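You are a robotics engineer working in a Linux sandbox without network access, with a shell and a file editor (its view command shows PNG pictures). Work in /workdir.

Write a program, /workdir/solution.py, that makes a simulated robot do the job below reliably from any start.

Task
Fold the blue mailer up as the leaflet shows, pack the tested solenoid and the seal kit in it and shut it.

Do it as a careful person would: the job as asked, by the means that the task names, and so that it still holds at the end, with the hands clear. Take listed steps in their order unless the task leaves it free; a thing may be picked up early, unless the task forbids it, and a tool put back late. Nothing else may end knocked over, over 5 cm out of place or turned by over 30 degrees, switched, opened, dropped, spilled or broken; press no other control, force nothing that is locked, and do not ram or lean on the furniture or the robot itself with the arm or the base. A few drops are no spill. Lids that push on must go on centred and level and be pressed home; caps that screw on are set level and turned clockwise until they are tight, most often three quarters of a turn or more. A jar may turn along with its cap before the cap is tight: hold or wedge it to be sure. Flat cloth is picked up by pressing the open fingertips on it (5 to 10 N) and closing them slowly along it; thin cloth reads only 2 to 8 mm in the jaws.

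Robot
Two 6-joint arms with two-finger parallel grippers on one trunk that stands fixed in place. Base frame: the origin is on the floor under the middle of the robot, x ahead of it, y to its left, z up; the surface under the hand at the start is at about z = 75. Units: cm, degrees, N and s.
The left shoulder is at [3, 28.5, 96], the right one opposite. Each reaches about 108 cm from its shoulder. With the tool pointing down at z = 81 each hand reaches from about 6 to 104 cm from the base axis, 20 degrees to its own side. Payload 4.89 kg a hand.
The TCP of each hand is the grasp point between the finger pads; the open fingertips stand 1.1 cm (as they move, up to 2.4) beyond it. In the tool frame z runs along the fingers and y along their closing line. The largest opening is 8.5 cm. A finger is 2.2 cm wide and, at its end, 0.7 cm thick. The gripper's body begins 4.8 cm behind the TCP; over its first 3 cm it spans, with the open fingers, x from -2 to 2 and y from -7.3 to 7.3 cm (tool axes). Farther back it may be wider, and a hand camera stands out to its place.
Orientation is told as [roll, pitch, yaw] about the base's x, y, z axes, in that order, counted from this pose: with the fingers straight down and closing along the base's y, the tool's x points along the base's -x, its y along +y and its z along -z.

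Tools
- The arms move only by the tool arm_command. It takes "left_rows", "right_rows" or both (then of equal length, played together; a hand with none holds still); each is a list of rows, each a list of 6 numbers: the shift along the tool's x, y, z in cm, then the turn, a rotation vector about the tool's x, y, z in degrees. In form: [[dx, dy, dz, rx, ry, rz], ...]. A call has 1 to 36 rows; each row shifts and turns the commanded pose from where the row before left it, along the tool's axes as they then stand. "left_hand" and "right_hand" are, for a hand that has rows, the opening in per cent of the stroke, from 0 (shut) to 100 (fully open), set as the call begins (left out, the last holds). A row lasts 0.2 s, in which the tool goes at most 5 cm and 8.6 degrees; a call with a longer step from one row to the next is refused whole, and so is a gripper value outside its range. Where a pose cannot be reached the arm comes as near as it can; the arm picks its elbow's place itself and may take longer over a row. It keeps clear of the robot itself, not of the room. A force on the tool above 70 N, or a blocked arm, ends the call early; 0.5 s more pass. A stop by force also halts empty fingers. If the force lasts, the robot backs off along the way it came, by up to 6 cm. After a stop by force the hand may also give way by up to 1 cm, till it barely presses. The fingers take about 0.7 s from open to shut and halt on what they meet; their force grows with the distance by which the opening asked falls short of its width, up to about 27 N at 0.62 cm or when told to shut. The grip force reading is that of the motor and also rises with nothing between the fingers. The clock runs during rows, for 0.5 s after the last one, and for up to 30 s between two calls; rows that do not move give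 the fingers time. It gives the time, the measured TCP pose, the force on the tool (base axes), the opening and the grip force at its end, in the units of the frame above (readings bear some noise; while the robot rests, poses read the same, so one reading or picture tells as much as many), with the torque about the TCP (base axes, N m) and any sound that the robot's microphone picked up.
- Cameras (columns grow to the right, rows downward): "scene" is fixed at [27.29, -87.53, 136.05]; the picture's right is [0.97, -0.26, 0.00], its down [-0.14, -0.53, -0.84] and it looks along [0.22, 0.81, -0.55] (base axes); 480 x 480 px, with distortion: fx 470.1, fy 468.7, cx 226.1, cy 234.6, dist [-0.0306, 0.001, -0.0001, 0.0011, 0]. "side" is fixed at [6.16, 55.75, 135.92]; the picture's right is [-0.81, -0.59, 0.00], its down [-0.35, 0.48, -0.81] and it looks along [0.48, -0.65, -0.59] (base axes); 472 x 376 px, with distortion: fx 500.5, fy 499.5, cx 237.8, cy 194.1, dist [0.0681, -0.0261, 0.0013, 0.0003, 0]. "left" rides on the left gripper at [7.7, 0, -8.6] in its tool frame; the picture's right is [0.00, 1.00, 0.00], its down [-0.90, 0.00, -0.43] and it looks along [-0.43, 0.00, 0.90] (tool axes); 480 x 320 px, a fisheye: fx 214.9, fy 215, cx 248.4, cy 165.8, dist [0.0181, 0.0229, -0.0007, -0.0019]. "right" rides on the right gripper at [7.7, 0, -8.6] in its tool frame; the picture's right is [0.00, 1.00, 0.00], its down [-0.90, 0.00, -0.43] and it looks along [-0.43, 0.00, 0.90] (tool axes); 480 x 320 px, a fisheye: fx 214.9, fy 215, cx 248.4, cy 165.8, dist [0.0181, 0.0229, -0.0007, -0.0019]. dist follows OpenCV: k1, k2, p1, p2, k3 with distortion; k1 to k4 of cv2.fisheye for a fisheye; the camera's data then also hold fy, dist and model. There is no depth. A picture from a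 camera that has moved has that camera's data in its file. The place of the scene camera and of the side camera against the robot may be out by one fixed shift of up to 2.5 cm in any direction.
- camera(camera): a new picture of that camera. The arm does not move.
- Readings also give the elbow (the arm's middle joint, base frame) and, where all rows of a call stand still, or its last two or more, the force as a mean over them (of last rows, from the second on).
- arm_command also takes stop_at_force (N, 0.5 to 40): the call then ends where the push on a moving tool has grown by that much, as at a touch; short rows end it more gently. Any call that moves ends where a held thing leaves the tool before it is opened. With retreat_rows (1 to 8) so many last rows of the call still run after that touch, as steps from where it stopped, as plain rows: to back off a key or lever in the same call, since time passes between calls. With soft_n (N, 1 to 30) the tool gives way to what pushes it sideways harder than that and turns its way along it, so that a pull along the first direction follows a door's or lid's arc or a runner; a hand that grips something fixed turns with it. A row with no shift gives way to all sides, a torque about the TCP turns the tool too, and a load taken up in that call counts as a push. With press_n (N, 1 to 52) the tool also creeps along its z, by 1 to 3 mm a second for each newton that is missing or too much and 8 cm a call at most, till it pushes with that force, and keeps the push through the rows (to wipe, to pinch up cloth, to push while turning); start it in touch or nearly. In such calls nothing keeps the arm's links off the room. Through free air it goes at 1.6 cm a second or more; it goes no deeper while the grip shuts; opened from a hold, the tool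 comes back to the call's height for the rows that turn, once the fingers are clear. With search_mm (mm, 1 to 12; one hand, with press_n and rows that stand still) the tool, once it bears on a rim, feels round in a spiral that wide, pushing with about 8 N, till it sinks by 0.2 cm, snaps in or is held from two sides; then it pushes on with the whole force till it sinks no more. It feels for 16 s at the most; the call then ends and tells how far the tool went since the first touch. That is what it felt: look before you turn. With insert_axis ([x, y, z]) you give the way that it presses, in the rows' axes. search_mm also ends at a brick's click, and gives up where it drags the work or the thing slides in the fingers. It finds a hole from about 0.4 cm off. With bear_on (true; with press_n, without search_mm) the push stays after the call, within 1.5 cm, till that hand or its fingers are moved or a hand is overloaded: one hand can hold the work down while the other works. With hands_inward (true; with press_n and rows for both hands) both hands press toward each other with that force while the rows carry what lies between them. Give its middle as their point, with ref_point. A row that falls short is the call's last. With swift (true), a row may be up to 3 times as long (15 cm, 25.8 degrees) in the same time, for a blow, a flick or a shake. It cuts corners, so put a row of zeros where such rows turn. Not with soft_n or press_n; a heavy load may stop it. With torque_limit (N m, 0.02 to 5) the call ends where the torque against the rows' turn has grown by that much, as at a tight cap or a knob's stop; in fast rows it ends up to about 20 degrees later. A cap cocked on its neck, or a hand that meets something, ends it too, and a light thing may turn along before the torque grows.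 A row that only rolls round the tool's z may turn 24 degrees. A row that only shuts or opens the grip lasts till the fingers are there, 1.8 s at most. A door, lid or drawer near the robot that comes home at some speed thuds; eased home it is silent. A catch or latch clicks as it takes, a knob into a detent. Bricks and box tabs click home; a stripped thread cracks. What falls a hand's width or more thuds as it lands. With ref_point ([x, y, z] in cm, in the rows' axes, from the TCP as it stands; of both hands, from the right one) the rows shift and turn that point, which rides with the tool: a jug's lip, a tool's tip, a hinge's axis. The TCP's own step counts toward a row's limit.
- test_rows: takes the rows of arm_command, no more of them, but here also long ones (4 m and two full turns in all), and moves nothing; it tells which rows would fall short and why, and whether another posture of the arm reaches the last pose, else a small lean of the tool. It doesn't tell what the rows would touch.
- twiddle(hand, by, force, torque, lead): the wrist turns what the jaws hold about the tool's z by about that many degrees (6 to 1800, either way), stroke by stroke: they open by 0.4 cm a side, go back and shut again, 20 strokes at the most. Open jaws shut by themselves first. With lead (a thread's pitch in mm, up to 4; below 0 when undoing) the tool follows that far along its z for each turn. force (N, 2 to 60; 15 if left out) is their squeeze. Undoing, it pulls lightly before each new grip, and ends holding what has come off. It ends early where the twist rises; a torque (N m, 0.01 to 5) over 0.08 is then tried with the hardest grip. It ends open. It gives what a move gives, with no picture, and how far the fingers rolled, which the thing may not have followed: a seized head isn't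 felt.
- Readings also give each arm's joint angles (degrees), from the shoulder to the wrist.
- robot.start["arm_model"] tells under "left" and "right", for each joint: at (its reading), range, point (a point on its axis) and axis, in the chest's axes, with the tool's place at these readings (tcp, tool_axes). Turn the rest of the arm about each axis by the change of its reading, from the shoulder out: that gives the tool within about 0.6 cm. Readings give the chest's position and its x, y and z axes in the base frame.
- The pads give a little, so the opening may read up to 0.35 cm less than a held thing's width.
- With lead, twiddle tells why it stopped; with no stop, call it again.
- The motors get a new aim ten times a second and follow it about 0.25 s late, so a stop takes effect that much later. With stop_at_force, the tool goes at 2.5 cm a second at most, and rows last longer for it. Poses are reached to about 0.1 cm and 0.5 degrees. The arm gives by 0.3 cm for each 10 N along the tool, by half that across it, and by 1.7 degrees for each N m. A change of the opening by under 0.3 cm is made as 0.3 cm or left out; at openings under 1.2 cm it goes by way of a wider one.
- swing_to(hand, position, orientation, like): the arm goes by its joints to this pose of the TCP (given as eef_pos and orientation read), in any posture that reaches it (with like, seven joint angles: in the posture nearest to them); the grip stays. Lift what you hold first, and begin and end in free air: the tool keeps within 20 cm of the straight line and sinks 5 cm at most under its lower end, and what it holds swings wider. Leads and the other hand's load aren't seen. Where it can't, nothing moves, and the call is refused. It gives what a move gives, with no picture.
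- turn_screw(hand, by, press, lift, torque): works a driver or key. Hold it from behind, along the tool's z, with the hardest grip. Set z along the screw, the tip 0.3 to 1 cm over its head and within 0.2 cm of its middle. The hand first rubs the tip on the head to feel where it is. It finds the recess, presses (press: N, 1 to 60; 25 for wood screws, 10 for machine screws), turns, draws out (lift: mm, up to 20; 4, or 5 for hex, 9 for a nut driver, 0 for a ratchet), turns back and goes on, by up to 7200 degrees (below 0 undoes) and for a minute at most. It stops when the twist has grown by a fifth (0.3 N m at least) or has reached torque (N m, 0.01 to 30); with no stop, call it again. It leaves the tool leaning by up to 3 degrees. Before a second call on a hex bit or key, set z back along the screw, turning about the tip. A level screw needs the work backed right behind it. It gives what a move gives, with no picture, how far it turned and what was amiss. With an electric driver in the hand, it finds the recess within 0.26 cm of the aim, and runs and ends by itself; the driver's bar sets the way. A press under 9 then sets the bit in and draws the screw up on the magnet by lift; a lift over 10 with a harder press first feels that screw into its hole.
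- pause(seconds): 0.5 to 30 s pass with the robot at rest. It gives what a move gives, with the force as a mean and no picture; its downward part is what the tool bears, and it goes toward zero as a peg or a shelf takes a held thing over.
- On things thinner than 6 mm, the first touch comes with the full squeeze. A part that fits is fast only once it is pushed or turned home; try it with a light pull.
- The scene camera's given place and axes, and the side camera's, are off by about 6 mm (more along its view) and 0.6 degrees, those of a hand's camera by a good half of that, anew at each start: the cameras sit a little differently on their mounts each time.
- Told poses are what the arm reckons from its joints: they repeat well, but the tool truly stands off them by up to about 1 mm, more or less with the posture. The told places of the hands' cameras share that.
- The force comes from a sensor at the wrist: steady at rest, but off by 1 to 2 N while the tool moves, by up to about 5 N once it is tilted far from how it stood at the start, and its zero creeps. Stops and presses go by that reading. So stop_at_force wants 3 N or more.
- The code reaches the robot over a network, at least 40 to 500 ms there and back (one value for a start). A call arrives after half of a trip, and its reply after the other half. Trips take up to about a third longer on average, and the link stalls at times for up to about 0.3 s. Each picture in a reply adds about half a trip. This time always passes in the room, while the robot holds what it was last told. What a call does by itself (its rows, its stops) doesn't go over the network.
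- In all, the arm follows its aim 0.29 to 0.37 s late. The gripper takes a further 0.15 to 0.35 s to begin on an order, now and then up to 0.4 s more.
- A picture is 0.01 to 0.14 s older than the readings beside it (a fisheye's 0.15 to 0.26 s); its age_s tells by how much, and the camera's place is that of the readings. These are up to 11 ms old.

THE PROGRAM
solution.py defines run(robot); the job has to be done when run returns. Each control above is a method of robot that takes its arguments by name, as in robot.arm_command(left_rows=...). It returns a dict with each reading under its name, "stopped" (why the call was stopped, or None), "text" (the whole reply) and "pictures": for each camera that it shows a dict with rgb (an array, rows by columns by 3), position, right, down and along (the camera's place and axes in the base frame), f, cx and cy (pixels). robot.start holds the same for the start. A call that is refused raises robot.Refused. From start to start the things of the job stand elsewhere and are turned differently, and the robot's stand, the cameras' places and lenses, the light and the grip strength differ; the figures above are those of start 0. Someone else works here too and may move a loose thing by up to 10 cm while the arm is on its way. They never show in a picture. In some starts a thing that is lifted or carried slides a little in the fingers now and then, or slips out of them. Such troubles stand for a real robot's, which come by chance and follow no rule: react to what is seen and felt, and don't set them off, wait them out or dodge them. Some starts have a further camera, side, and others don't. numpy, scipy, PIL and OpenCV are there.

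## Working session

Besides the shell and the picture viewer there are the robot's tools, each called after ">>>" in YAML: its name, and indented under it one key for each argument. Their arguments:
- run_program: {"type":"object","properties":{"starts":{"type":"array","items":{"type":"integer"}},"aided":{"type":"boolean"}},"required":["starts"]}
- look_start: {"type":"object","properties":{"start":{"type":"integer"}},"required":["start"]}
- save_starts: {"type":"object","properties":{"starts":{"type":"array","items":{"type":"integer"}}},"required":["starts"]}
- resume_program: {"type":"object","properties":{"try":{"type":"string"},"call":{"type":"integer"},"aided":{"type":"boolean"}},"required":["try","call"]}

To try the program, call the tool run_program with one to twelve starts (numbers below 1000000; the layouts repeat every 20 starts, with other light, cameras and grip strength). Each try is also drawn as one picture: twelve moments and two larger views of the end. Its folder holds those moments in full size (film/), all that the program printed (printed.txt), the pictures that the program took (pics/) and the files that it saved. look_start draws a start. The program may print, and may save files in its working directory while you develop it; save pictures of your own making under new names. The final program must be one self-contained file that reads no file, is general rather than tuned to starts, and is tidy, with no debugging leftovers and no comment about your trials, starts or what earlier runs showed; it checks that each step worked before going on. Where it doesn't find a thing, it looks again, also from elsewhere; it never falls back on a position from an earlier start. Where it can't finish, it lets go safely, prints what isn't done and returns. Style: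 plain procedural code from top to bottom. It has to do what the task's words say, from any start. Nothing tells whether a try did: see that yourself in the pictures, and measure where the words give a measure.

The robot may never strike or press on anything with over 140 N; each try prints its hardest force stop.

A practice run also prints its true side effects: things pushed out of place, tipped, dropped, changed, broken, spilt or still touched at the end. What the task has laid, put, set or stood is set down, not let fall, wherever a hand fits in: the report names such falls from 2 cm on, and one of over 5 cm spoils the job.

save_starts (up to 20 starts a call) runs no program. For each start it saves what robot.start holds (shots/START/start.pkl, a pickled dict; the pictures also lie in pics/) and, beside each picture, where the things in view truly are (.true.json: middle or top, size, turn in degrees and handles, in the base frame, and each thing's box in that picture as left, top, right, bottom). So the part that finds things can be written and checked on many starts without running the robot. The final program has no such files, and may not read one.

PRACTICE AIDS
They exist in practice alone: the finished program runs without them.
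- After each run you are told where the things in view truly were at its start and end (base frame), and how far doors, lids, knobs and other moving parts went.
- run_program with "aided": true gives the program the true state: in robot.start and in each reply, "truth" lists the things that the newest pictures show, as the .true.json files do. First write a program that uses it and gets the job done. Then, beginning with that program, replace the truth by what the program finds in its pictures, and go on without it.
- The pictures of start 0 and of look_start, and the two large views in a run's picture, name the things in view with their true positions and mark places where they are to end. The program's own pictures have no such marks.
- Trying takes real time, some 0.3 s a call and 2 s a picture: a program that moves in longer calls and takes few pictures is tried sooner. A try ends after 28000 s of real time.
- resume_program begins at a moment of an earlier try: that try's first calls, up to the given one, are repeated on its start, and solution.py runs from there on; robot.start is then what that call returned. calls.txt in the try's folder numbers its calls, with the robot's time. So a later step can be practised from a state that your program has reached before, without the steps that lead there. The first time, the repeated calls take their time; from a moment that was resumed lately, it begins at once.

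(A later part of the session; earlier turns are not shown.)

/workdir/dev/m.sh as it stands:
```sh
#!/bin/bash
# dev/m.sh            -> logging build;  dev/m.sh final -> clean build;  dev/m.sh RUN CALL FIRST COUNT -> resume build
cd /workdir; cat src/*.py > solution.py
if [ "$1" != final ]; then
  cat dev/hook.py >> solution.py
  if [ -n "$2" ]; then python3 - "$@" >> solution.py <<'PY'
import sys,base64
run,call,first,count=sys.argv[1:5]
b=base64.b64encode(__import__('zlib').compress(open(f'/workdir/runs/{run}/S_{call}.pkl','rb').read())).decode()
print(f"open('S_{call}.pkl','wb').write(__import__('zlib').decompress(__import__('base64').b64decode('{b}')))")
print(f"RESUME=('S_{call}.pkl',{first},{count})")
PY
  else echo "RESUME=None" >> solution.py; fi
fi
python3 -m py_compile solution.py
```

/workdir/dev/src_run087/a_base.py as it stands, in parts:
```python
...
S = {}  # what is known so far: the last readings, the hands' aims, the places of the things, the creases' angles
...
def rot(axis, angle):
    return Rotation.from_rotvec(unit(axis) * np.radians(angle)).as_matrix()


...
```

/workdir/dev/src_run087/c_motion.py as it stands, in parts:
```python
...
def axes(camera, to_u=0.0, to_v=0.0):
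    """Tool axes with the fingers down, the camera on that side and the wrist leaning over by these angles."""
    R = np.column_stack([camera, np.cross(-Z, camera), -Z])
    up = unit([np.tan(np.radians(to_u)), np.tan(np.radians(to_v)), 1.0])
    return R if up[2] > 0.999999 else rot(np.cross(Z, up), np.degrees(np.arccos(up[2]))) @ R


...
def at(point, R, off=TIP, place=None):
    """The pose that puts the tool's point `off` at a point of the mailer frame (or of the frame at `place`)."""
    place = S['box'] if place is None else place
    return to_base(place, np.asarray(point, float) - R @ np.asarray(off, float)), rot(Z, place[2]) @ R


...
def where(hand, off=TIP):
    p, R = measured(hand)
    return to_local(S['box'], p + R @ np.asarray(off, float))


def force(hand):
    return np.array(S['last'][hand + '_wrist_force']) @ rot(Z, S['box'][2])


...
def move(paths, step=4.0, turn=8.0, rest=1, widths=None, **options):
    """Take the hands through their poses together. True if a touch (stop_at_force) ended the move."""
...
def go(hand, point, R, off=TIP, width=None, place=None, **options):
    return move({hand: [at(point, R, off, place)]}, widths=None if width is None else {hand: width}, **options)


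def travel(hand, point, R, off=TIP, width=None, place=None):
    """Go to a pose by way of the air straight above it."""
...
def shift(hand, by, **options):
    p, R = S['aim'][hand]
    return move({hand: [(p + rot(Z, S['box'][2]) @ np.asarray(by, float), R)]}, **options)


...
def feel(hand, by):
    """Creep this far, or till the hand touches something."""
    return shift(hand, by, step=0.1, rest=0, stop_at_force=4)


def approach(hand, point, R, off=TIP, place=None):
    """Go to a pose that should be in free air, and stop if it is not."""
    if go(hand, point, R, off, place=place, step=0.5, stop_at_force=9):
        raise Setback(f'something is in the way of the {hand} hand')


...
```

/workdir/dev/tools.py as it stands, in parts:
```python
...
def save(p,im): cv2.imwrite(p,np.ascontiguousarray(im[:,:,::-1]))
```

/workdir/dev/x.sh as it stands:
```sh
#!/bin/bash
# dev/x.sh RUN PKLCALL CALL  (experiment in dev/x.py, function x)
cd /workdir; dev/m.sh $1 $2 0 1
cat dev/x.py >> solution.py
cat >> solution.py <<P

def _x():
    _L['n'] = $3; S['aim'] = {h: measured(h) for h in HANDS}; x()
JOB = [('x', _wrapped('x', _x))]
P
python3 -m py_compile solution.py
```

View /workdir/runs/091_start337/film.png

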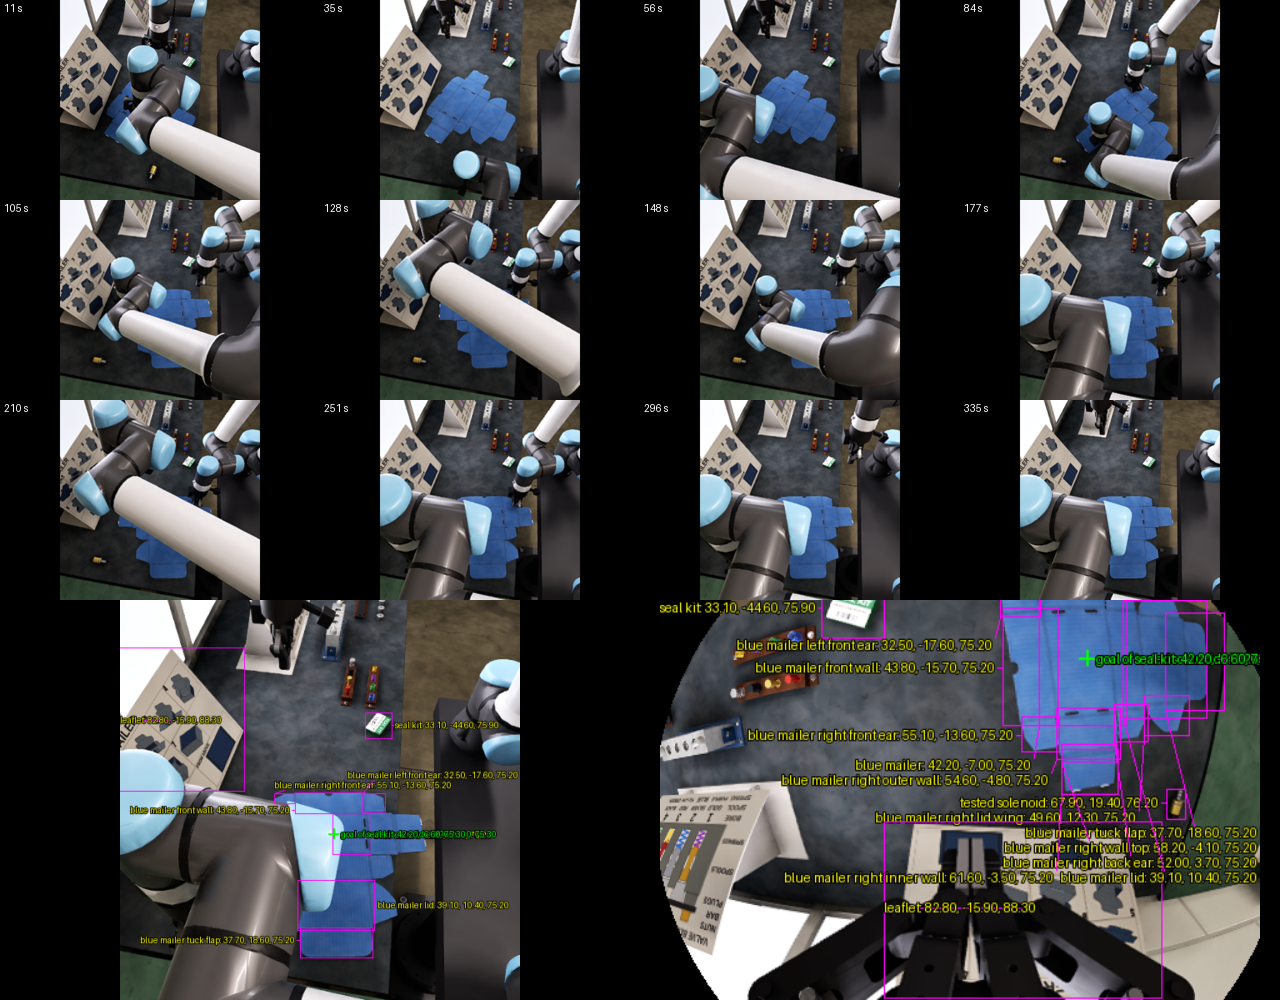

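```bash
cd /workdir && python3 -c "
from PIL import Image
a=[Image.open(f'runs/091_start337/film/{n}.png') for n in ('04_105s','09_251s')]
print(a[0].size)
w,h=a[0].size
o=Image.new('RGB',(1200,700))
for i,x in enumerate(a): o.paste(x.crop((int(w*.45),0,w,int(h*.64))).resize((600,700),Image.LANCZOS),(600*i,0))
o.save('dev/v.png')"
```

```text
(640, 400)
```

View /workdir/dev/v.png

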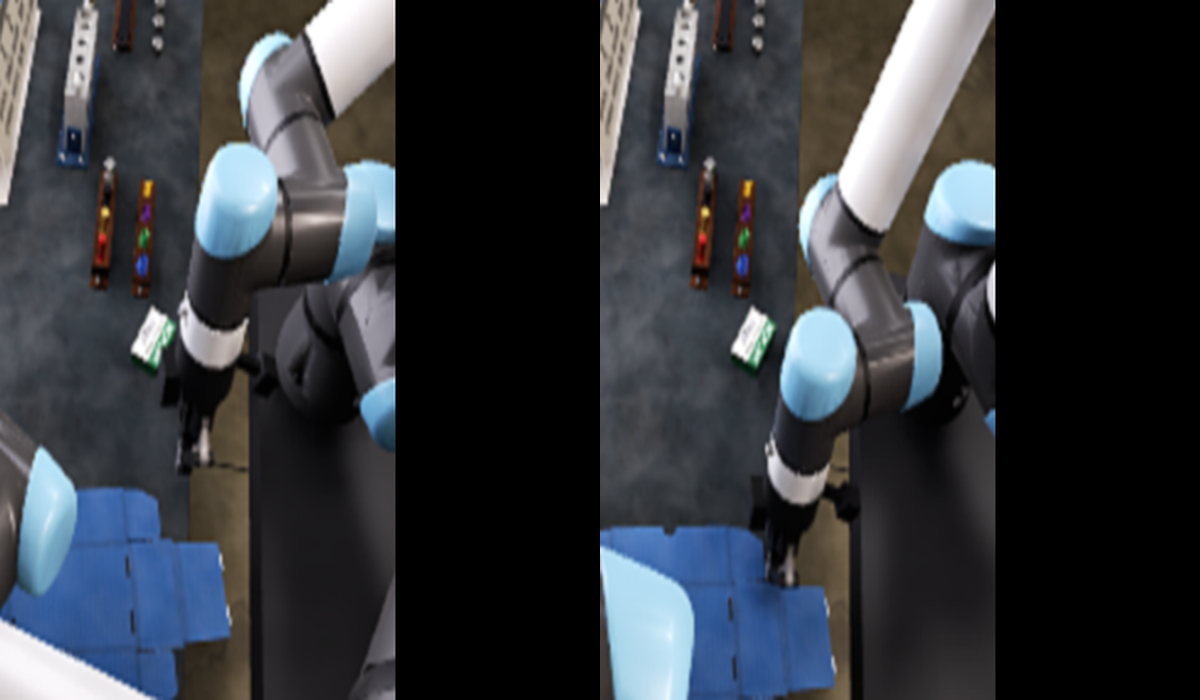

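```bash
cd /workdir && cat > dev/x.py <<'P'
def x():
    S['box'] = np.zeros(3)
    hand = 'right'
    for yaw in (10, -89):
      R = rot(Z, yaw) @ axes(-U)
      for x in (36, 32, 30.5, 29.5, 28.5, 27.5):
        go(hand, [x, -27, 5], R, width=0)
        approach(hand, [x, -27, 0.7], R)
        feel(hand, -1.1 * Z)
        z = where(hand)[2]
        try:
            move({hand: [at([x + dx, -27 + dy, z - 0.1], R) for dx, dy in ((0, 0), (0.7, 0.8), (0, 2), (0, 4))]}, step=0.8, rest=2, stop_at_force=28)
        except Setback as e:
            pass
        shift(hand, 4 * Z)
P
dev/x.sh 089_start337 11 35
```

```text
(no output)
```

>>> resume_program:
  try: "089_start337"
  call: 35
  aided: true

```text
start 337: the program ran to its end; ended at 301 s after 117 calls; force stops 17, the hardest at 70 N; side effects: none; picture: runs/092_start337/film.png
truly, at the start (base frame, cm): blue mailer middle [56.6, -12.9, 75.1], turned 68.0 degrees; tested solenoid middle [43.9, 19.9, 76.2], turned -11.0 degrees; blue mailer inside top [56.2, -12.8, 75.3], turned 68.0 degrees; seal kit middle [33.1, -44.6, 75.9], turned 66.0 degrees; blue mailer right inner wall middle [63.9, 5.4, 75.1], turned to 0.0 degrees (shut 90.0, open 0.0); blue mailer right wall top middle [62.6, 2.1, 75.1], turned to 0.0 degrees (shut 90.0, open 0.0); blue mailer right outer wall middle [61.2, -1.2, 75.1], turned to -0.0 degrees (shut 90.0, open 0.0); blue mailer right front ear middle [69.0, -5.5, 75.1], turned to -0.0 degrees (shut 90.0, open 0.0); blue mailer right back ear middle [52.7, 1.0, 75.1], turned to 0.0 degrees (shut 90.0, open 0.0); leaflet middle [82.8, -15.9, 88.3], turned -94.0 degrees; blue mailer front wall middle [64.8, -16.2, 75.1], turned to 0.0 degrees (shut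 90.0, open 0.0); blue mailer right lid wing middle [44.1, 3.5, 75.1], turned to 0.0 degrees (shut 90.0, open 0.0); blue mailer back wall middle [48.3, -9.6, 75.1], turned to -0.0 degrees (shut 90.0, open 0.0); red spool middle [43.5, -55.1, 77.6], turned -90.0 degrees; gold spool middle [43.5, -59.7, 77.5], turned -90.0 degrees; blue mailer left front ear middle [60.5, -26.8, 75.1], turned to -0.0 degrees (shut 90.0, open 0.0)
truly, at the end (base frame, cm): blue mailer middle [56.6, -12.9, 75.1], turned 68.0 degrees; tested solenoid middle [67.9, 19.6, 76.2], turned 90.0 degrees; blue mailer inside top [56.2, -12.8, 75.3], turned 68.0 degrees; seal kit middle [33.1, -44.6, 75.9], turned 66.0 degrees; blue mailer left outer wall middle [51.9, -24.6, 75.1], turned to -0.0 degrees (shut 90.0, open 0.0); blue mailer left front ear middle [60.5, -26.8, 75.1], turned to -0.0 degrees (shut 90.0, open 0.0); blue mailer left wall top middle [50.6, -28.0, 75.1], turned to 0.0 degrees (shut 90.0, open 0.0); blue mailer left inner wall middle [49.3, -31.2, 75.1], turned to 0.0 degrees (shut 90.0, open 0.0); blue mailer left back ear middle [44.2, -20.4, 75.1], turned to 0.0 degrees (shut 90.0, open 0.0); blue mailer front wall middle [64.8, -16.2, 75.1], turned to 0.0 degrees (shut 90.0, open 0.0); leaflet middle [82.8, -15.9, 88.3], turned -94.0 degrees; blue mailer back wall middle [48.3, -9.6, 75.1], turned to -0.0 degrees (shut 90.0, open 0.0); blue mailer left lid wing middle [36.3, -16.2, 75.1], turned to 0.0 degrees (shut 90.0, open 0.0); blue mailer right inner wall middle [63.9, 5.4, 75.1], turned to 0.0 degrees (shut 90.0, open 0.0); blue mailer right front ear middle [69.0, -5.5, 75.1], turned to -0.0 degrees (shut 90.0, open 0.0); blue mailer right wall top middle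 [62.6, 2.1, 75.1], turned to 0.0 degrees (shut 90.0, open 0.0)
truly, parts that move: blue mailer right inner wall turns from 90 (shut) to 0 (open) degrees: 0 at the start, 0 to 0 on the way, 0 at the end; blue mailer right wall top turns from 90 (shut) to 0 (open) degrees: 0 at the start, 0 to 0 on the way, 0 at the end; blue mailer right outer wall turns from 90 (shut) to 0 (open) degrees: -0 at the start, -0 to -0 on the way, -0 at the end; blue mailer right front ear turns from 90 (shut) to 0 (open) degrees: -0 at the start, -0 to -0 on the way, -0 at the end; blue mailer right back ear turns from 90 (shut) to 0 (open) degrees: 0 at the start, 0 to 0 on the way, 0 at the end; blue mailer front wall turns from 90 (shut) to 0 (open) degrees: 0 at the start, 0 to 0 on the way, 0 at the end; blue mailer right lid wing turns from 90 (shut) to 0 (open) degrees: 0 at the start, 0 to 0 on the way, 0 at the end; blue mailer back wall turns from 90 (shut) to 0 (open) degrees: -0 at the start, -0 to -0 on the way, -0 at the end
Setback on the way to x: stopped in row 9 (right hand): the force on the tool passed its limit at 70 N (the readings are from after the stop); the commanded pose is now the measured one
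Setback on the way to x: the right hand could not get where it was sent
Setback on the way to x: the right hand could not get where it was sent
Setback on the way to x: stopped in row 10 (right hand): the force on the tool passed its limit at 70 N (the readings are from after the stop); the commanded pose is now the measured one
Setback on the way to x: stopped in row 1 (right hand): the force on the tool passed its limit at 70 N (the readings are from after the stop); the commanded pose is now the measured one
Setback on the way to x: stopped in row 11 (right hand): the force on the tool passed its limit at 70 N (the readings are from after the stop); the commanded pose is now the measured one
Not done: x
```

```bash
cd /workdir && dev/m.sh final; grep -v "approach\|,5\.0 \|,4\.[0-9] \|,3\.9 " runs/092_start337/log.txt | cut -c1-150
```

```text
== x 11
#38 _x.x.feel | r 36.1,-27.0,0.0 F-1,1,0 touch
#39 _x.x | (l 61.4,9.0,30.5 F0,1,-0) | r 36.2,-26.6,-0.0 F-0,-0,0 !!STOP stopped in row 4 (right hand): the force on the tool passed its limit at 70
#43 _x.x.feel | (l 61.4,9.0,30.5 F0,0,-1) | r 32.0,-26.9,0.0 F0,0,1 !!STOP stopped in row 9 (right hand): the force on the tool passed its limit at 70
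  !!SETBACK stopped in row 9 (right hand): the force on the tool passed its limit at 70 N (the readings are from after the stop); the commanded pose i
#44 back_off.withdraw
#45 back_off.withdraw | r 32.0,-26.9,10.0 F-0,0,0
#46 back_off.withdraw.rise | r 32.0,-26.9,31.6 F0,0,1
#47 back_off.withdraw
== x 47
#38 _x.x.feel | r 36.1,-27.0,0.0 F-0,-0,1 touch
#39 _x.x | (l 56.0,26.0,33.6 F0,0,-0) | r 36.3,-26.6,0.0 F0,0,0 !!STOP stopped in row 4 (right hand): the force on the tool passed its limit at 70
#43 _x.x.feel | r 32.1,-27.0,-0.0 F-1,0,1 touch
#44 _x.x | (l 56.0,26.0,33.6 F0,0,-1) | r 32.2,-26.7,-0.0 F-0,0,0 !!STOP stopped in row 4 (right hand): the force on the tool passed its limit at 70
#48 _x.x.feel | r 30.5,-26.9,0.0 F-0,1,1 touch
#49 _x.x | (l 55.9,26.0,33.7 F-1,1,0) | r 30.8,-26.6,0.1 F-1,0,-0 !!STOP stopped in row 4 (right hand): the force on the tool passed its limit at 70
#53 _x.x.feel | r 29.5,-27.0,0.0 F-0,-0,1 touch
#54 _x.x | (l 56.0,26.0,33.7 F-0,1,-0) | r 29.8,-26.6,0.0 F-11,-1,35 !!STOP stopped in row 4 (right hand): the force on the tool passed its limit at 7
#58 _x.x.feel | r 28.5,-27.0,0.5 F-1,1,0
#59 _x.x | r 28.5,-23.0,1.0 F-1,0,0
#60 _x.x | r 28.5,-23.0,5.1 F-0,1,0
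  !!SETBACK the right hand could not get where it was sent
#63 back_off.withdraw
#64 back_off.withdraw | r 27.5,-27.0,12.7 F0,1,-0
#65 back_off.withdraw.rise | r 27.5,-27.0,31.6 F-1,-0,-0
#66 back_off.withdraw
== x 66
#38 _x.x.feel | r 36.1,-27.0,0.0 F-0,0,0 touch
#39 _x.x | (l 56.0,26.0,33.6 F1,1,-0) | r 36.6,-26.1,-0.0 F-1,0,0 !!STOP stopped in row 5 (right hand): the force on the tool passed its limit at 70
#43 _x.x.feel | r 32.0,-27.0,0.0 F-0,1,0 touch
#44 _x.x | (l 56.0,26.0,33.6 F0,0,-0) | r 32.3,-26.6,0.0 F-0,0,0 !!STOP stopped in row 4 (right hand): the force on the tool passed its limit at 70
#48 _x.x.feel | r 30.5,-27.1,-0.0 F-1,0,0 touch
#49 _x.x | (l 56.0,26.0,33.6 F0,-0,-1) | r 30.7,-26.8,0.0 F-0,1,-0 !!STOP stopped in row 3 (right hand): the force on the tool passed its limit at 70
#53 _x.x.feel | r 29.5,-27.0,0.0 F-0,-0,2 touch
#54 _x.x | (l 56.0,26.0,33.6 F1,1,-1) | r 29.7,-26.8,0.0 F-0,1,1 !!STOP stopped in row 3 (right hand): the force on the tool passed its limit at 70
#58 _x.x.feel | r 28.5,-27.0,0.3 F-0,0,-0
#59 _x.x | r 28.5,-27.0,0.3 F-0,0,0
  !!SETBACK the right hand could not get where it was sent
#63 back_off.withdraw
#64 back_off.withdraw | r 27.5,-27.0,13.0 F-1,-0,1
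#65 back_off.withdraw.rise | r 27.4,-27.0,31.6 F-0,0,-1
#66 back_off.withdraw
== x 66
#38 _x.x.feel | r 36.0,-27.0,0.0 F0,0,0 touch
#39 _x.x | (l 56.0,26.0,33.6 F0,1,-0) | r 36.3,-26.6,0.1 F-2,-0,1 !!STOP stopped in row 4 (right hand): the force on the tool passed its limit at 70
#43 _x.x.feel | (l 56.0,26.0,33.6 F0,1,-0) | r 32.0,-27.0,0.0 F-1,0,-0 !!STOP stopped in row 10 (right hand): the force on the tool passed its limit a
  !!SETBACK stopped in row 10 (right hand): the force on the tool passed its limit at 70 N (the readings are from after the stop); the commanded pose 
#44 back_off.withdraw
#45 back_off.withdraw | r 32.0,-27.0,10.0 F-1,0,0
#46 back_off.withdraw.rise | r 32.0,-26.9,31.6 F-1,0,-0
#47 back_off.withdraw
== x 47
#38 _x.x.feel | r 36.1,-27.0,0.0 F-0,-0,1 touch
#39 _x.x | r 36.0,-23.0,-0.0 F-2,-2,5
#43 _x.x.feel | r 32.0,-27.0,0.0 F0,-0,1 touch
#44 _x.x | (l 56.0,26.0,33.6 F0,0,-1) | r 32.4,-26.5,0.0 F-13,-1,46 !!STOP stopped in row 4 (right hand): the force on the tool passed its limit at 70
#45 _x.x | (l 56.0,26.0,33.6 F0,1,-1) | r 32.4,-26.5,0.0 F0,0,0 !!STOP stopped in row 1 (right hand): the force on the tool passed its limit at 70
  !!SETBACK stopped in row 1 (right hand): the force on the tool passed its limit at 70 N (the readings are from after the stop); the commanded pose i
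#46 back_off.withdraw
#47 back_off.withdraw | r 32.4,-26.6,10.0 F-1,0,-0
#48 back_off.withdraw.rise | r 32.4,-26.6,31.6 F-1,1,1
#49 back_off.withdraw
== x 49
#38 _x.x.feel | r 35.9,-27.0,0.0 F-0,0,0 touch
#39 _x.x | (l 56.0,26.0,33.5 F1,0,-1) | r 36.0,-23.4,0.1 F0,1,1 !!STOP stopped in row 9 (right hand): the force on the tool passed its limit at 70
#43 _x.x.feel | r 32.0,-27.0,-0.0 F-0,-0,1 touch
#44 _x.x | (l 56.0,26.0,33.6 F0,0,-1) | r 32.3,-26.7,-0.0 F-0,0,-1 !!STOP stopped in row 4 (right hand): the force on the tool passed its limit at 70
#48 _x.x.feel | (l 56.0,26.0,33.6 F0,0,-1) | r 30.5,-27.0,0.0 F-2,1,0 !!STOP stopped in row 11 (right hand): the force on the tool passed its limit at
  !!SETBACK stopped in row 11 (right hand): the force on the tool passed its limit at 70 N (the readings are from after the stop); the commanded pose 
#49 back_off.withdraw
#50 back_off.withdraw | r 30.6,-26.9,10.0 F-1,1,0
#51 back_off.withdraw.rise | r 30.5,-26.9,31.6 F-0,0,-1
#52 back_off.withdraw
```

```bash
cd /workdir && cat > dev/x.py <<'P'
def x():
    S['box'] = np.zeros(3)
    trials = [('right', 33, -27, -89, 0), ('right', 33, -27, 10, 0), ('right', 33, -27, 10, 5), ('right', 33, -27, 45, 0), ('right', 46, -43, 10, 0), ('right', 31, 10, 10, 0),
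              ('left', 33, 22, -10, 0), ('left', 33, 22, 10, 0), ('left', 50, 17, 10, 0)]
    for hand, x, y, yaw, lean in trials:
        R = rot(Z, yaw) @ axes(-U, lean, 0)
        out = []
        if hand == 'right' and y > 0: go('left', [56, 40, 30], axes(-U))
        if hand == 'left' and yaw < 0: travel('right', [50, -30, 30], axes(-U))
        for i in range(3):
            try:
                travel(hand, [x, y, 5], R, width=0)
                approach(hand, [x, y, 0.8], R)
                feel(hand, -1.1 * Z)
                z = where(hand)[2]
                move({hand: [at([x + dx, y + dy, z - 0.1], R) for dx, dy in ((0, 0), (0.7, 0.8), (0, 2), (0, 4))]}, step=0.8, rest=2, stop_at_force=28)
                out.append('ok%.0f' % force(hand)[2])
            except Setback as e:
                out.append(str(e)[:18])
            try: shift(hand, 4 * Z)
            except Setback: pass
        log('  TRIAL', hand, x, y, yaw, lean, out, S['last'][hand + '_joint angles'])
P
dev/x.sh 089_start337 11 35
```

```text
(no output)
```

>>> resume_program:
  try: "089_start337"
  call: 35

```text
start 337: the program ran to its end; ended at 365 s after 137 calls; force stops 13, the hardest at 70 N; side effects: none; picture: runs/093_start337/film.png
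truly, at the start (base frame, cm): blue mailer middle [56.6, -12.9, 75.1], turned 68.0 degrees; tested solenoid middle [43.9, 19.9, 76.2], turned -11.0 degrees; blue mailer inside top [56.2, -12.8, 75.3], turned 68.0 degrees; seal kit middle [33.1, -44.6, 75.9], turned 66.0 degrees; blue mailer right inner wall middle [63.9, 5.4, 75.1], turned to 0.0 degrees (shut 90.0, open 0.0); blue mailer right wall top middle [62.6, 2.1, 75.1], turned to 0.0 degrees (shut 90.0, open 0.0); blue mailer right outer wall middle [61.2, -1.2, 75.1], turned to -0.0 degrees (shut 90.0, open 0.0); blue mailer right front ear middle [69.0, -5.5, 75.1], turned to -0.0 degrees (shut 90.0, open 0.0); blue mailer right back ear middle [52.7, 1.0, 75.1], turned to 0.0 degrees (shut 90.0, open 0.0); leaflet middle [82.8, -15.9, 88.3], turned -94.0 degrees; blue mailer front wall middle [64.8, -16.2, 75.1], turned to 0.0 degrees (shut 90.0, open 0.0); blue mailer right lid wing middle [44.1, 3.5, 75.1], turned to 0.0 degrees (shut 90.0, open 0.0); blue mailer back wall middle [48.3, -9.6, 75.1], turned to -0.0 degrees (shut 90.0, open 0.0); red spool middle [43.5, -55.1, 77.6], turned -90.0 degrees; gold spool middle [43.5, -59.7, 77.5], turned -90.0 degrees; blue mailer left front ear middle [60.5, -26.8, 75.1], turned to -0.0 degrees (shut 90.0, open 0.0)
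truly, at the end (base frame, cm): blue mailer middle [56.6, -12.9, 75.1], turned 68.0 degrees; tested solenoid middle [67.9, 19.6, 76.2], turned 90.0 degrees; blue mailer inside top [56.2, -12.8, 75.3], turned 68.0 degrees; seal kit middle [33.1, -44.6, 75.9], turned 66.0 degrees; blue mailer right lid wing middle [44.1, 3.5, 75.1], turned to 0.0 degrees (shut 90.0, open 0.0); blue mailer right back ear middle [52.7, 1.0, 75.1], turned to 0.0 degrees (shut 90.0, open 0.0); blue mailer right inner wall middle [63.9, 5.4, 75.1], turned to 0.0 degrees (shut 90.0, open 0.0); blue mailer right wall top middle [62.6, 2.1, 75.1], turned to 0.0 degrees (shut 90.0, open 0.0); blue mailer right outer wall middle [61.2, -1.2, 75.1], turned to -0.0 degrees (shut 90.0, open 0.0); blue mailer lid middle [40.2, -6.4, 75.1], turned to -0.0 degrees (shut 90.0, open 0.0); blue mailer tuck flap middle [32.4, -3.3, 75.1], turned to -0.0 degrees (shut 90.0, open 0.0); blue mailer back wall middle [48.3, -9.6, 75.1], turned to -0.0 degrees (shut 90.0, open 0.0); blue mailer left inner wall middle [49.3, -31.2, 75.1], turned to 0.0 degrees (shut 90.0, open 0.0); blue mailer left wall top middle [50.6, -28.0, 75.1], turned to 0.0 degrees (shut 90.0, open 0.0); blue mailer left outer wall middle [51.9, -24.6, 75.1], turned to -0.0 degrees (shut 90.0, open 0.0); blue mailer right front ear middle [69.0, -5.5, 75.1], turned to -0.0 degrees (shut 90.0, open 0.0)
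truly, parts that move: blue mailer right inner wall turns from 90 (shut) to 0 (open) degrees: 0 at the start, 0 to 0 on the way, 0 at the end; blue mailer right wall top turns from 90 (shut) to 0 (open) degrees: 0 at the start, 0 to 0 on the way, 0 at the end; blue mailer right outer wall turns from 90 (shut) to 0 (open) degrees: -0 at the start, -0 to -0 on the way, -0 at the end; blue mailer right front ear turns from 90 (shut) to 0 (open) degrees: -0 at the start, -0 to -0 on the way, -0 at the end; blue mailer right back ear turns from 90 (shut) to 0 (open) degrees: 0 at the start, 0 to 0 on the way, 0 at the end; blue mailer front wall turns from 90 (shut) to 0 (open) degrees: 0 at the start, 0 to 0 on the way, 0 at the end; blue mailer right lid wing turns from 90 (shut) to 0 (open) degrees: 0 at the start, 0 to 0 on the way, 0 at the end; blue mailer back wall turns from 90 (shut) to 0 (open) degrees: -0 at the start, -0 to -0 on the way, -0 at the end
The mailer is folded, packed and shut.
```

```bash
cd /workdir && dev/m.sh final; grep "TRIAL" runs/093_start337/log.txt | cut -c1-190
```

```text
  TRIAL right 33 -27 -89 0 ['stopped in row 4 (', 'stopped in row 4 (', 'ok5'] [11.2, -1.4, 0.0, 148.9, 147.7, 90.0, 100.1]
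  TRIAL right 33 -27 10 0 ['stopped in row 5 (', 'stopped in row 4 (', 'stopped in row 4 ('] [4.9, -3.8, 0.0, 150.7, 146.9, 90.4, -4.9]
  TRIAL right 33 -27 10 5 ['stopped in row 4 (', 'ok4', 'stopped in row 4 ('] [4.2, -2.9, 0.0, 147.5, 139.9, 90.4, -5.6]
  TRIAL right 33 -27 45 0 ['stopped in row 5 (', 'stopped in row 5 (', 'stopped in row 4 ('] [4.9, -3.7, 0.0, 150.6, 147.2, 90.2, -39.9]
  TRIAL right 46 -43 10 0 ['ok4', 'ok2', 'ok4'] [-15.3, 8.0, 0.0, 138.5, 146.9, 89.8, -25.3]
  TRIAL right 31 10 10 0 ['ok5', 'ok4', 'ok4'] [53.1, 30.4, 0.0, 103.3, 133.5, 89.7, 43.5]
  TRIAL left 33 22 -10 0 ['ok3', 'ok3', 'stopped in row 5 ('] [11.1, -0.7, 0.0, 147.7, 147.0, 89.9, 1.2]
  TRIAL left 33 22 10 0 ['stopped in row 4 (', 'stopped in row 6 (', 'ok3'] [5.4, -3.9, 0.0, 151.1, 147.1, 90.0, 15.0]
  TRIAL left 50 17 10 0 ['ok2', 'ok3', 'ok3'] [9.6, 17.7, 0.0, 124.3, 141.6, 90.2, 19.3]
```

```bash
cd /workdir && diff -r src dev/src_run087 && dev/m.sh final && cmp solution.py dev/solution_run087.py && echo final-build
```

```text
final-build
```

>>> run_program:
  starts: [340,341,342,343,344,345,346,347,348,349]

```text
start 340: the program ran to its end; ended at 1135 s after 440 calls; force stops 0; side effects: none; picture: runs/094_start340/film.png
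truly, at the start (base frame, cm): blue mailer middle [42.8, -8.4, 75.1], turned -82.0 degrees; tested solenoid middle [38.9, 21.1, 76.2], turned 161.0 degrees; blue mailer inside top [43.2, -8.4, 75.3], turned -82.0 degrees; seal kit middle [40.6, -40.0, 75.9], turned -38.0 degrees; red spool middle [48.5, -55.1, 77.6], turned -90.0 degrees; blue mailer left lid wing middle [58.8, 4.6, 75.1], turned to 0.0 degrees (shut 90.0, open 0.0); blue mailer left back ear middle [49.8, 4.2, 75.1], turned to 0.0 degrees (shut 90.0, open 0.0); gold spool middle [48.5, -59.7, 77.5], turned -90.0 degrees; blue mailer left inner wall middle [40.0, 11.1, 75.1], turned to 0.0 degrees (shut 90.0, open 0.0); blue mailer left wall top middle [40.5, 7.6, 75.1], turned to 0.0 degrees (shut 90.0, open 0.0); blue mailer left outer wall middle [41.0, 4.0, 75.1], turned to -0.0 degrees (shut 90.0, open 0.0); black spool middle [48.5, -64.3, 77.4], turned -90.0 degrees; blue spring middle [41.0, -55.1, 76.7], turned -90.0 degrees; blue mailer lid middle [60.3, -5.9, 75.1], turned to -0.0 degrees (shut 90.0, open 0.0); green spring middle [41.0, -59.7, 76.6], turned -90.0 degrees; blue mailer back wall middle [51.6, -7.1, 75.1], turned to -0.0 degrees (shut 90.0, open 0.0)
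truly, at the end (base frame, cm): blue mailer middle [50.9, -6.7, 75.1], turned -91.0 degrees; tested solenoid middle [50.9, -3.2, 76.5], turned -91.0 degrees; blue mailer inside top [51.3, -6.8, 75.3], turned -91.0 degrees; seal kit middle [51.1, -8.7, 76.2], turned -1.0 degrees; blue mailer left wall top middle [51.0, 2.3, 81.6], turned to 94.1 degrees (shut 90.0, open 0.0); blue mailer right wall top middle [50.7, -15.8, 81.6], turned to 93.2 degrees (shut 90.0, open 0.0); blue mailer left lid wing middle [51.1, 1.4, 79.0], turned to 91.5 degrees (shut 90.0, open 0.0); blue mailer right lid wing middle [50.9, -14.9, 79.0], turned to 90.4 degrees (shut 90.0, open 0.0); blue mailer left back ear middle [54.1, 2.2, 78.2], turned to 89.5 degrees (shut 90.0, open 0.0); blue mailer right back ear middle [53.8, -15.8, 78.2], turned to 89.5 degrees (shut 90.0, open 0.0); blue mailer left outer wall middle [51.0, 2.6, 78.4], turned to 89.6 degrees (shut 90.0, open 0.0); blue mailer right outer wall middle [50.7, -16.1, 78.4], turned to 89.6 degrees (shut 90.0, open 0.0); blue mailer left inner wall middle [51.0, 1.9, 78.4], turned to 85.3 degrees (shut 90.0, open 0.0); blue mailer right inner wall middle [50.7, -15.4, 78.4], turned to 86.1 degrees (shut 90.0, open 0.0); blue mailer left front ear middle [47.8, 2.3, 78.3], turned to 89.5 degrees (shut 90.0, open 0.0); blue mailer right front ear middle [47.6, -15.7, 78.3], turned to 89.5 degrees (shut 90.0, open 0.0)
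truly, parts that move: blue mailer left lid wing turns from 90 (shut) to 0 (open) degrees: 0 at the start, -17.6 to 171.5 on the way, 91.5 at the end; blue mailer left back ear turns from 90 (shut) to 0 (open) degrees: 0 at the start, -77.8 to 167.2 on the way, 89.5 at the end; blue mailer left inner wall turns from 90 (shut) to 0 (open) degrees: 0 at the start, 0 to 102.5 on the way, 85.3 at the end; blue mailer left wall top turns from 90 (shut) to 0 (open) degrees: 0 at the start, -0.7 to 99.5 on the way, 94.1 at the end; blue mailer left outer wall turns from 90 (shut) to 0 (open) degrees: -0 at the start, -1.1 to 90.4 on the way, 89.6 at the end; blue mailer lid turns from 90 (shut) to 0 (open) degrees: -0 at the start, -1.7 to 91.5 on the way, 91.4 at the end; blue mailer back wall turns from 90 (shut) to 0 (open) degrees: -0 at the start, -0 to 163.1 on the way, 90.9 at the end; blue mailer right lid wing turns from 90 (shut) to 0 (open) degrees: 0 at the start, -18 to 169.6 on the way, 90.4 at the end
Setback on the way to line up the blank: the seal kit is not between the fingers
The mailer is folded, packed and shut.

start 341: the program ran to its end; ended at 1011 s after 421 calls; force stops 0; side effects: none; picture: runs/094_start341/film.png
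truly, at the start (base frame, cm): blue mailer middle [59.9, 8.7, 75.1], turned -64.0 degrees; tested solenoid middle [50.1, 40.2, 76.2], turned 160.0 degrees; blue mailer inside top [60.3, 8.9, 75.3], turned -64.0 degrees; seal kit middle [54.6, -19.7, 75.9], turned 130.0 degrees; blue mailer right inner wall middle [68.7, -9.0, 75.1], turned to 0.0 degrees (shut 90.0, open 0.0); red spool middle [58.5, -35.1, 77.6], turned -90.0 degrees; blue mailer right front ear middle [57.2, -5.5, 75.1], turned to -0.0 degrees (shut 90.0, open 0.0); blue mailer right wall top middle [67.1, -5.8, 75.1], turned to 0.0 degrees (shut 90.0, open 0.0); blue mailer right outer wall middle [65.5, -2.6, 75.1], turned to -0.0 degrees (shut 90.0, open 0.0); blue spring middle [51.0, -35.1, 76.7], turned -90.0 degrees; gold spool middle [58.5, -39.7, 77.5], turned -90.0 degrees; blue mailer left lid wing middle [71.0, 26.0, 75.1], turned to 0.0 degrees (shut 90.0, open 0.0); green spring middle [51.0, -39.7, 76.6], turned -90.0 degrees; blue mailer left back ear middle [62.7, 22.9, 75.1], turned to 0.0 degrees (shut 90.0, open 0.0); black spool middle [58.5, -44.3, 77.4], turned -90.0 degrees; blue mailer front wall middle [52.0, 4.7, 75.1], turned to 0.0 degrees (shut 90.0, open 0.0)
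truly, at the end (base frame, cm): blue mailer middle [50.5, 6.9, 75.1], turned -90.0 degrees; tested solenoid middle [50.6, 10.2, 76.5], turned -90.0 degrees; blue mailer inside top [50.9, 6.9, 75.3], turned -90.0 degrees; seal kit middle [50.5, 4.7, 76.2], turned 179.0 degrees; blue mailer right wall top middle [50.4, -2.2, 81.6], turned to 92.7 degrees (shut 90.0, open 0.0); blue mailer left wall top middle [50.6, 15.9, 81.6], turned to 93.6 degrees (shut 90.0, open 0.0); blue mailer right lid wing middle [50.5, -1.4, 79.0], turned to 89.8 degrees (shut 90.0, open 0.0); blue mailer left lid wing middle [50.7, 15.0, 79.0], turned to 91.7 degrees (shut 90.0, open 0.0); blue mailer right back ear middle [53.5, -2.2, 78.2], turned to 89.5 degrees (shut 90.0, open 0.0); blue mailer right outer wall middle [50.4, -2.5, 78.4], turned to 89.6 degrees (shut 90.0, open 0.0); blue mailer left back ear middle [53.6, 15.8, 78.2], turned to 89.5 degrees (shut 90.0, open 0.0); blue mailer left outer wall middle [50.6, 16.2, 78.4], turned to 89.6 degrees (shut 90.0, open 0.0); blue mailer right inner wall middle [50.4, -1.8, 78.4], turned to 86.6 degrees (shut 90.0, open 0.0); blue mailer left inner wall middle [50.6, 15.5, 78.4], turned to 85.8 degrees (shut 90.0, open 0.0); blue mailer right front ear middle [47.2, -2.1, 78.3], turned to 89.5 degrees (shut 90.0, open 0.0); blue mailer left front ear middle [47.4, 15.9, 78.3], turned to 89.5 degrees (shut 90.0, open 0.0)
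truly, parts that move: blue mailer right inner wall turns from 90 (shut) to 0 (open) degrees: 0 at the start, 0 to 110.4 on the way, 86.6 at the end; blue mailer right front ear turns from 90 (shut) to 0 (open) degrees: -0 at the start, -75.3 to 171.5 on the way, 89.5 at the end; blue mailer right wall top turns from 90 (shut) to 0 (open) degrees: 0 at the start, -0.7 to 98.1 on the way, 92.7 at the end; blue mailer right outer wall turns from 90 (shut) to 0 (open) degrees: -0 at the start, -0.4 to 90.4 on the way, 89.6 at the end; blue mailer left lid wing turns from 90 (shut) to 0 (open) degrees: 0 at the start, -17.3 to 172 on the way, 91.7 at the end; blue mailer left back ear turns from 90 (shut) to 0 (open) degrees: 0 at the start, -76.3 to 168.2 on the way, 89.5 at the end; blue mailer front wall turns from 90 (shut) to 0 (open) degrees: 0 at the start, 0 to 160.3 on the way, 89.2 at the end; blue mailer right back ear turns from 90 (shut) to 0 (open) degrees: 0 at the start, -76.3 to 167.9 on the way, 89.5 at the end
The mailer is folded, packed and shut.

start 342: the program ran to its end; ended at 1024 s after 412 calls; force stops 0; side effects: none; picture: runs/094_start342/film.png
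truly, at the start (base frame, cm): blue mailer middle [42.0, 6.9, 75.1], turned -91.0 degrees; tested solenoid middle [53.3, 23.4, 76.2], turned -97.0 degrees; blue mailer inside top [42.4, 6.9, 75.3], turned -91.0 degrees; seal kit middle [46.3, -26.9, 75.9], turned 48.0 degrees; blue mailer left lid wing middle [59.9, 17.1, 75.1], turned to 0.0 degrees (shut 90.0, open 0.0); blue mailer left back ear middle [51.1, 18.2, 75.1], turned to 0.0 degrees (shut 90.0, open 0.0); blue mailer left inner wall middle [42.5, 26.6, 75.1], turned to 0.0 degrees (shut 90.0, open 0.0); blue mailer right inner wall middle [41.6, -12.8, 75.1], turned to 0.0 degrees (shut 90.0, open 0.0); blue mailer right back ear middle [50.6, -4.8, 75.1], turned to 0.0 degrees (shut 90.0, open 0.0); blue mailer right lid wing middle [59.5, -4.1, 75.1], turned to 0.0 degrees (shut 90.0, open 0.0); blue mailer left wall top middle [42.4, 23.1, 75.1], turned to 0.0 degrees (shut 90.0, open 0.0); red spool middle [43.5, -40.1, 77.6], turned -90.0 degrees; blue mailer right wall top middle [41.7, -9.3, 75.1], turned to 0.0 degrees (shut 90.0, open 0.0); blue mailer right outer wall middle [41.8, -5.7, 75.1], turned to -0.0 degrees (shut 90.0, open 0.0); blue mailer left outer wall middle [42.3, 19.5, 75.1], turned to -0.0 degrees (shut 90.0, open 0.0); leaflet middle [83.1, 6.2, 88.3], turned -89.0 degrees
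truly, at the end (base frame, cm): blue mailer middle [50.0, 2.7, 75.1], turned -89.0 degrees; tested solenoid middle [49.8, 6.3, 76.5], turned -89.0 degrees; blue mailer right wall top middle [50.1, -6.3, 81.6], turned to 93.3 degrees (shut 90.0, open 0.0); blue mailer left wall top middle [49.9, 11.8, 81.6], turned to 93.0 degrees (shut 90.0, open 0.0); blue mailer right lid wing middle [50.2, -5.4, 79.0], turned to 91.7 degrees (shut 90.0, open 0.0); blue mailer left lid wing middle [50.1, 10.9, 79.0], turned to 90.4 degrees (shut 90.0, open 0.0); blue mailer left back ear middle [53.0, 11.8, 78.2], turned to 89.5 degrees (shut 90.0, open 0.0); blue mailer right outer wall middle [50.1, -6.6, 78.4], turned to 89.6 degrees (shut 90.0, open 0.0); blue mailer left outer wall middle [49.9, 12.1, 78.4], turned to 89.6 degrees (shut 90.0, open 0.0); blue mailer right inner wall middle [50.1, -5.9, 78.4], turned to 86.0 degrees (shut 90.0, open 0.0); blue mailer left inner wall middle [49.9, 11.4, 78.4], turned to 86.4 degrees (shut 90.0, open 0.0); blue mailer right front ear middle [46.9, -6.3, 78.3], turned to 89.5 degrees (shut 90.0, open 0.0); blue mailer left front ear middle [46.8, 11.7, 78.3], turned to 89.5 degrees (shut 90.0, open 0.0); blue mailer lid middle [50.1, 2.7, 81.4], turned to 91.5 degrees (shut 90.0, open 0.0); blue mailer back wall middle [55.6, 2.8, 78.4], turned to 90.9 degrees (shut 90.0, open 0.0); blue mailer front wall middle [44.3, 2.7, 78.4], turned to 89.5 degrees (shut 90.0, open 0.0)
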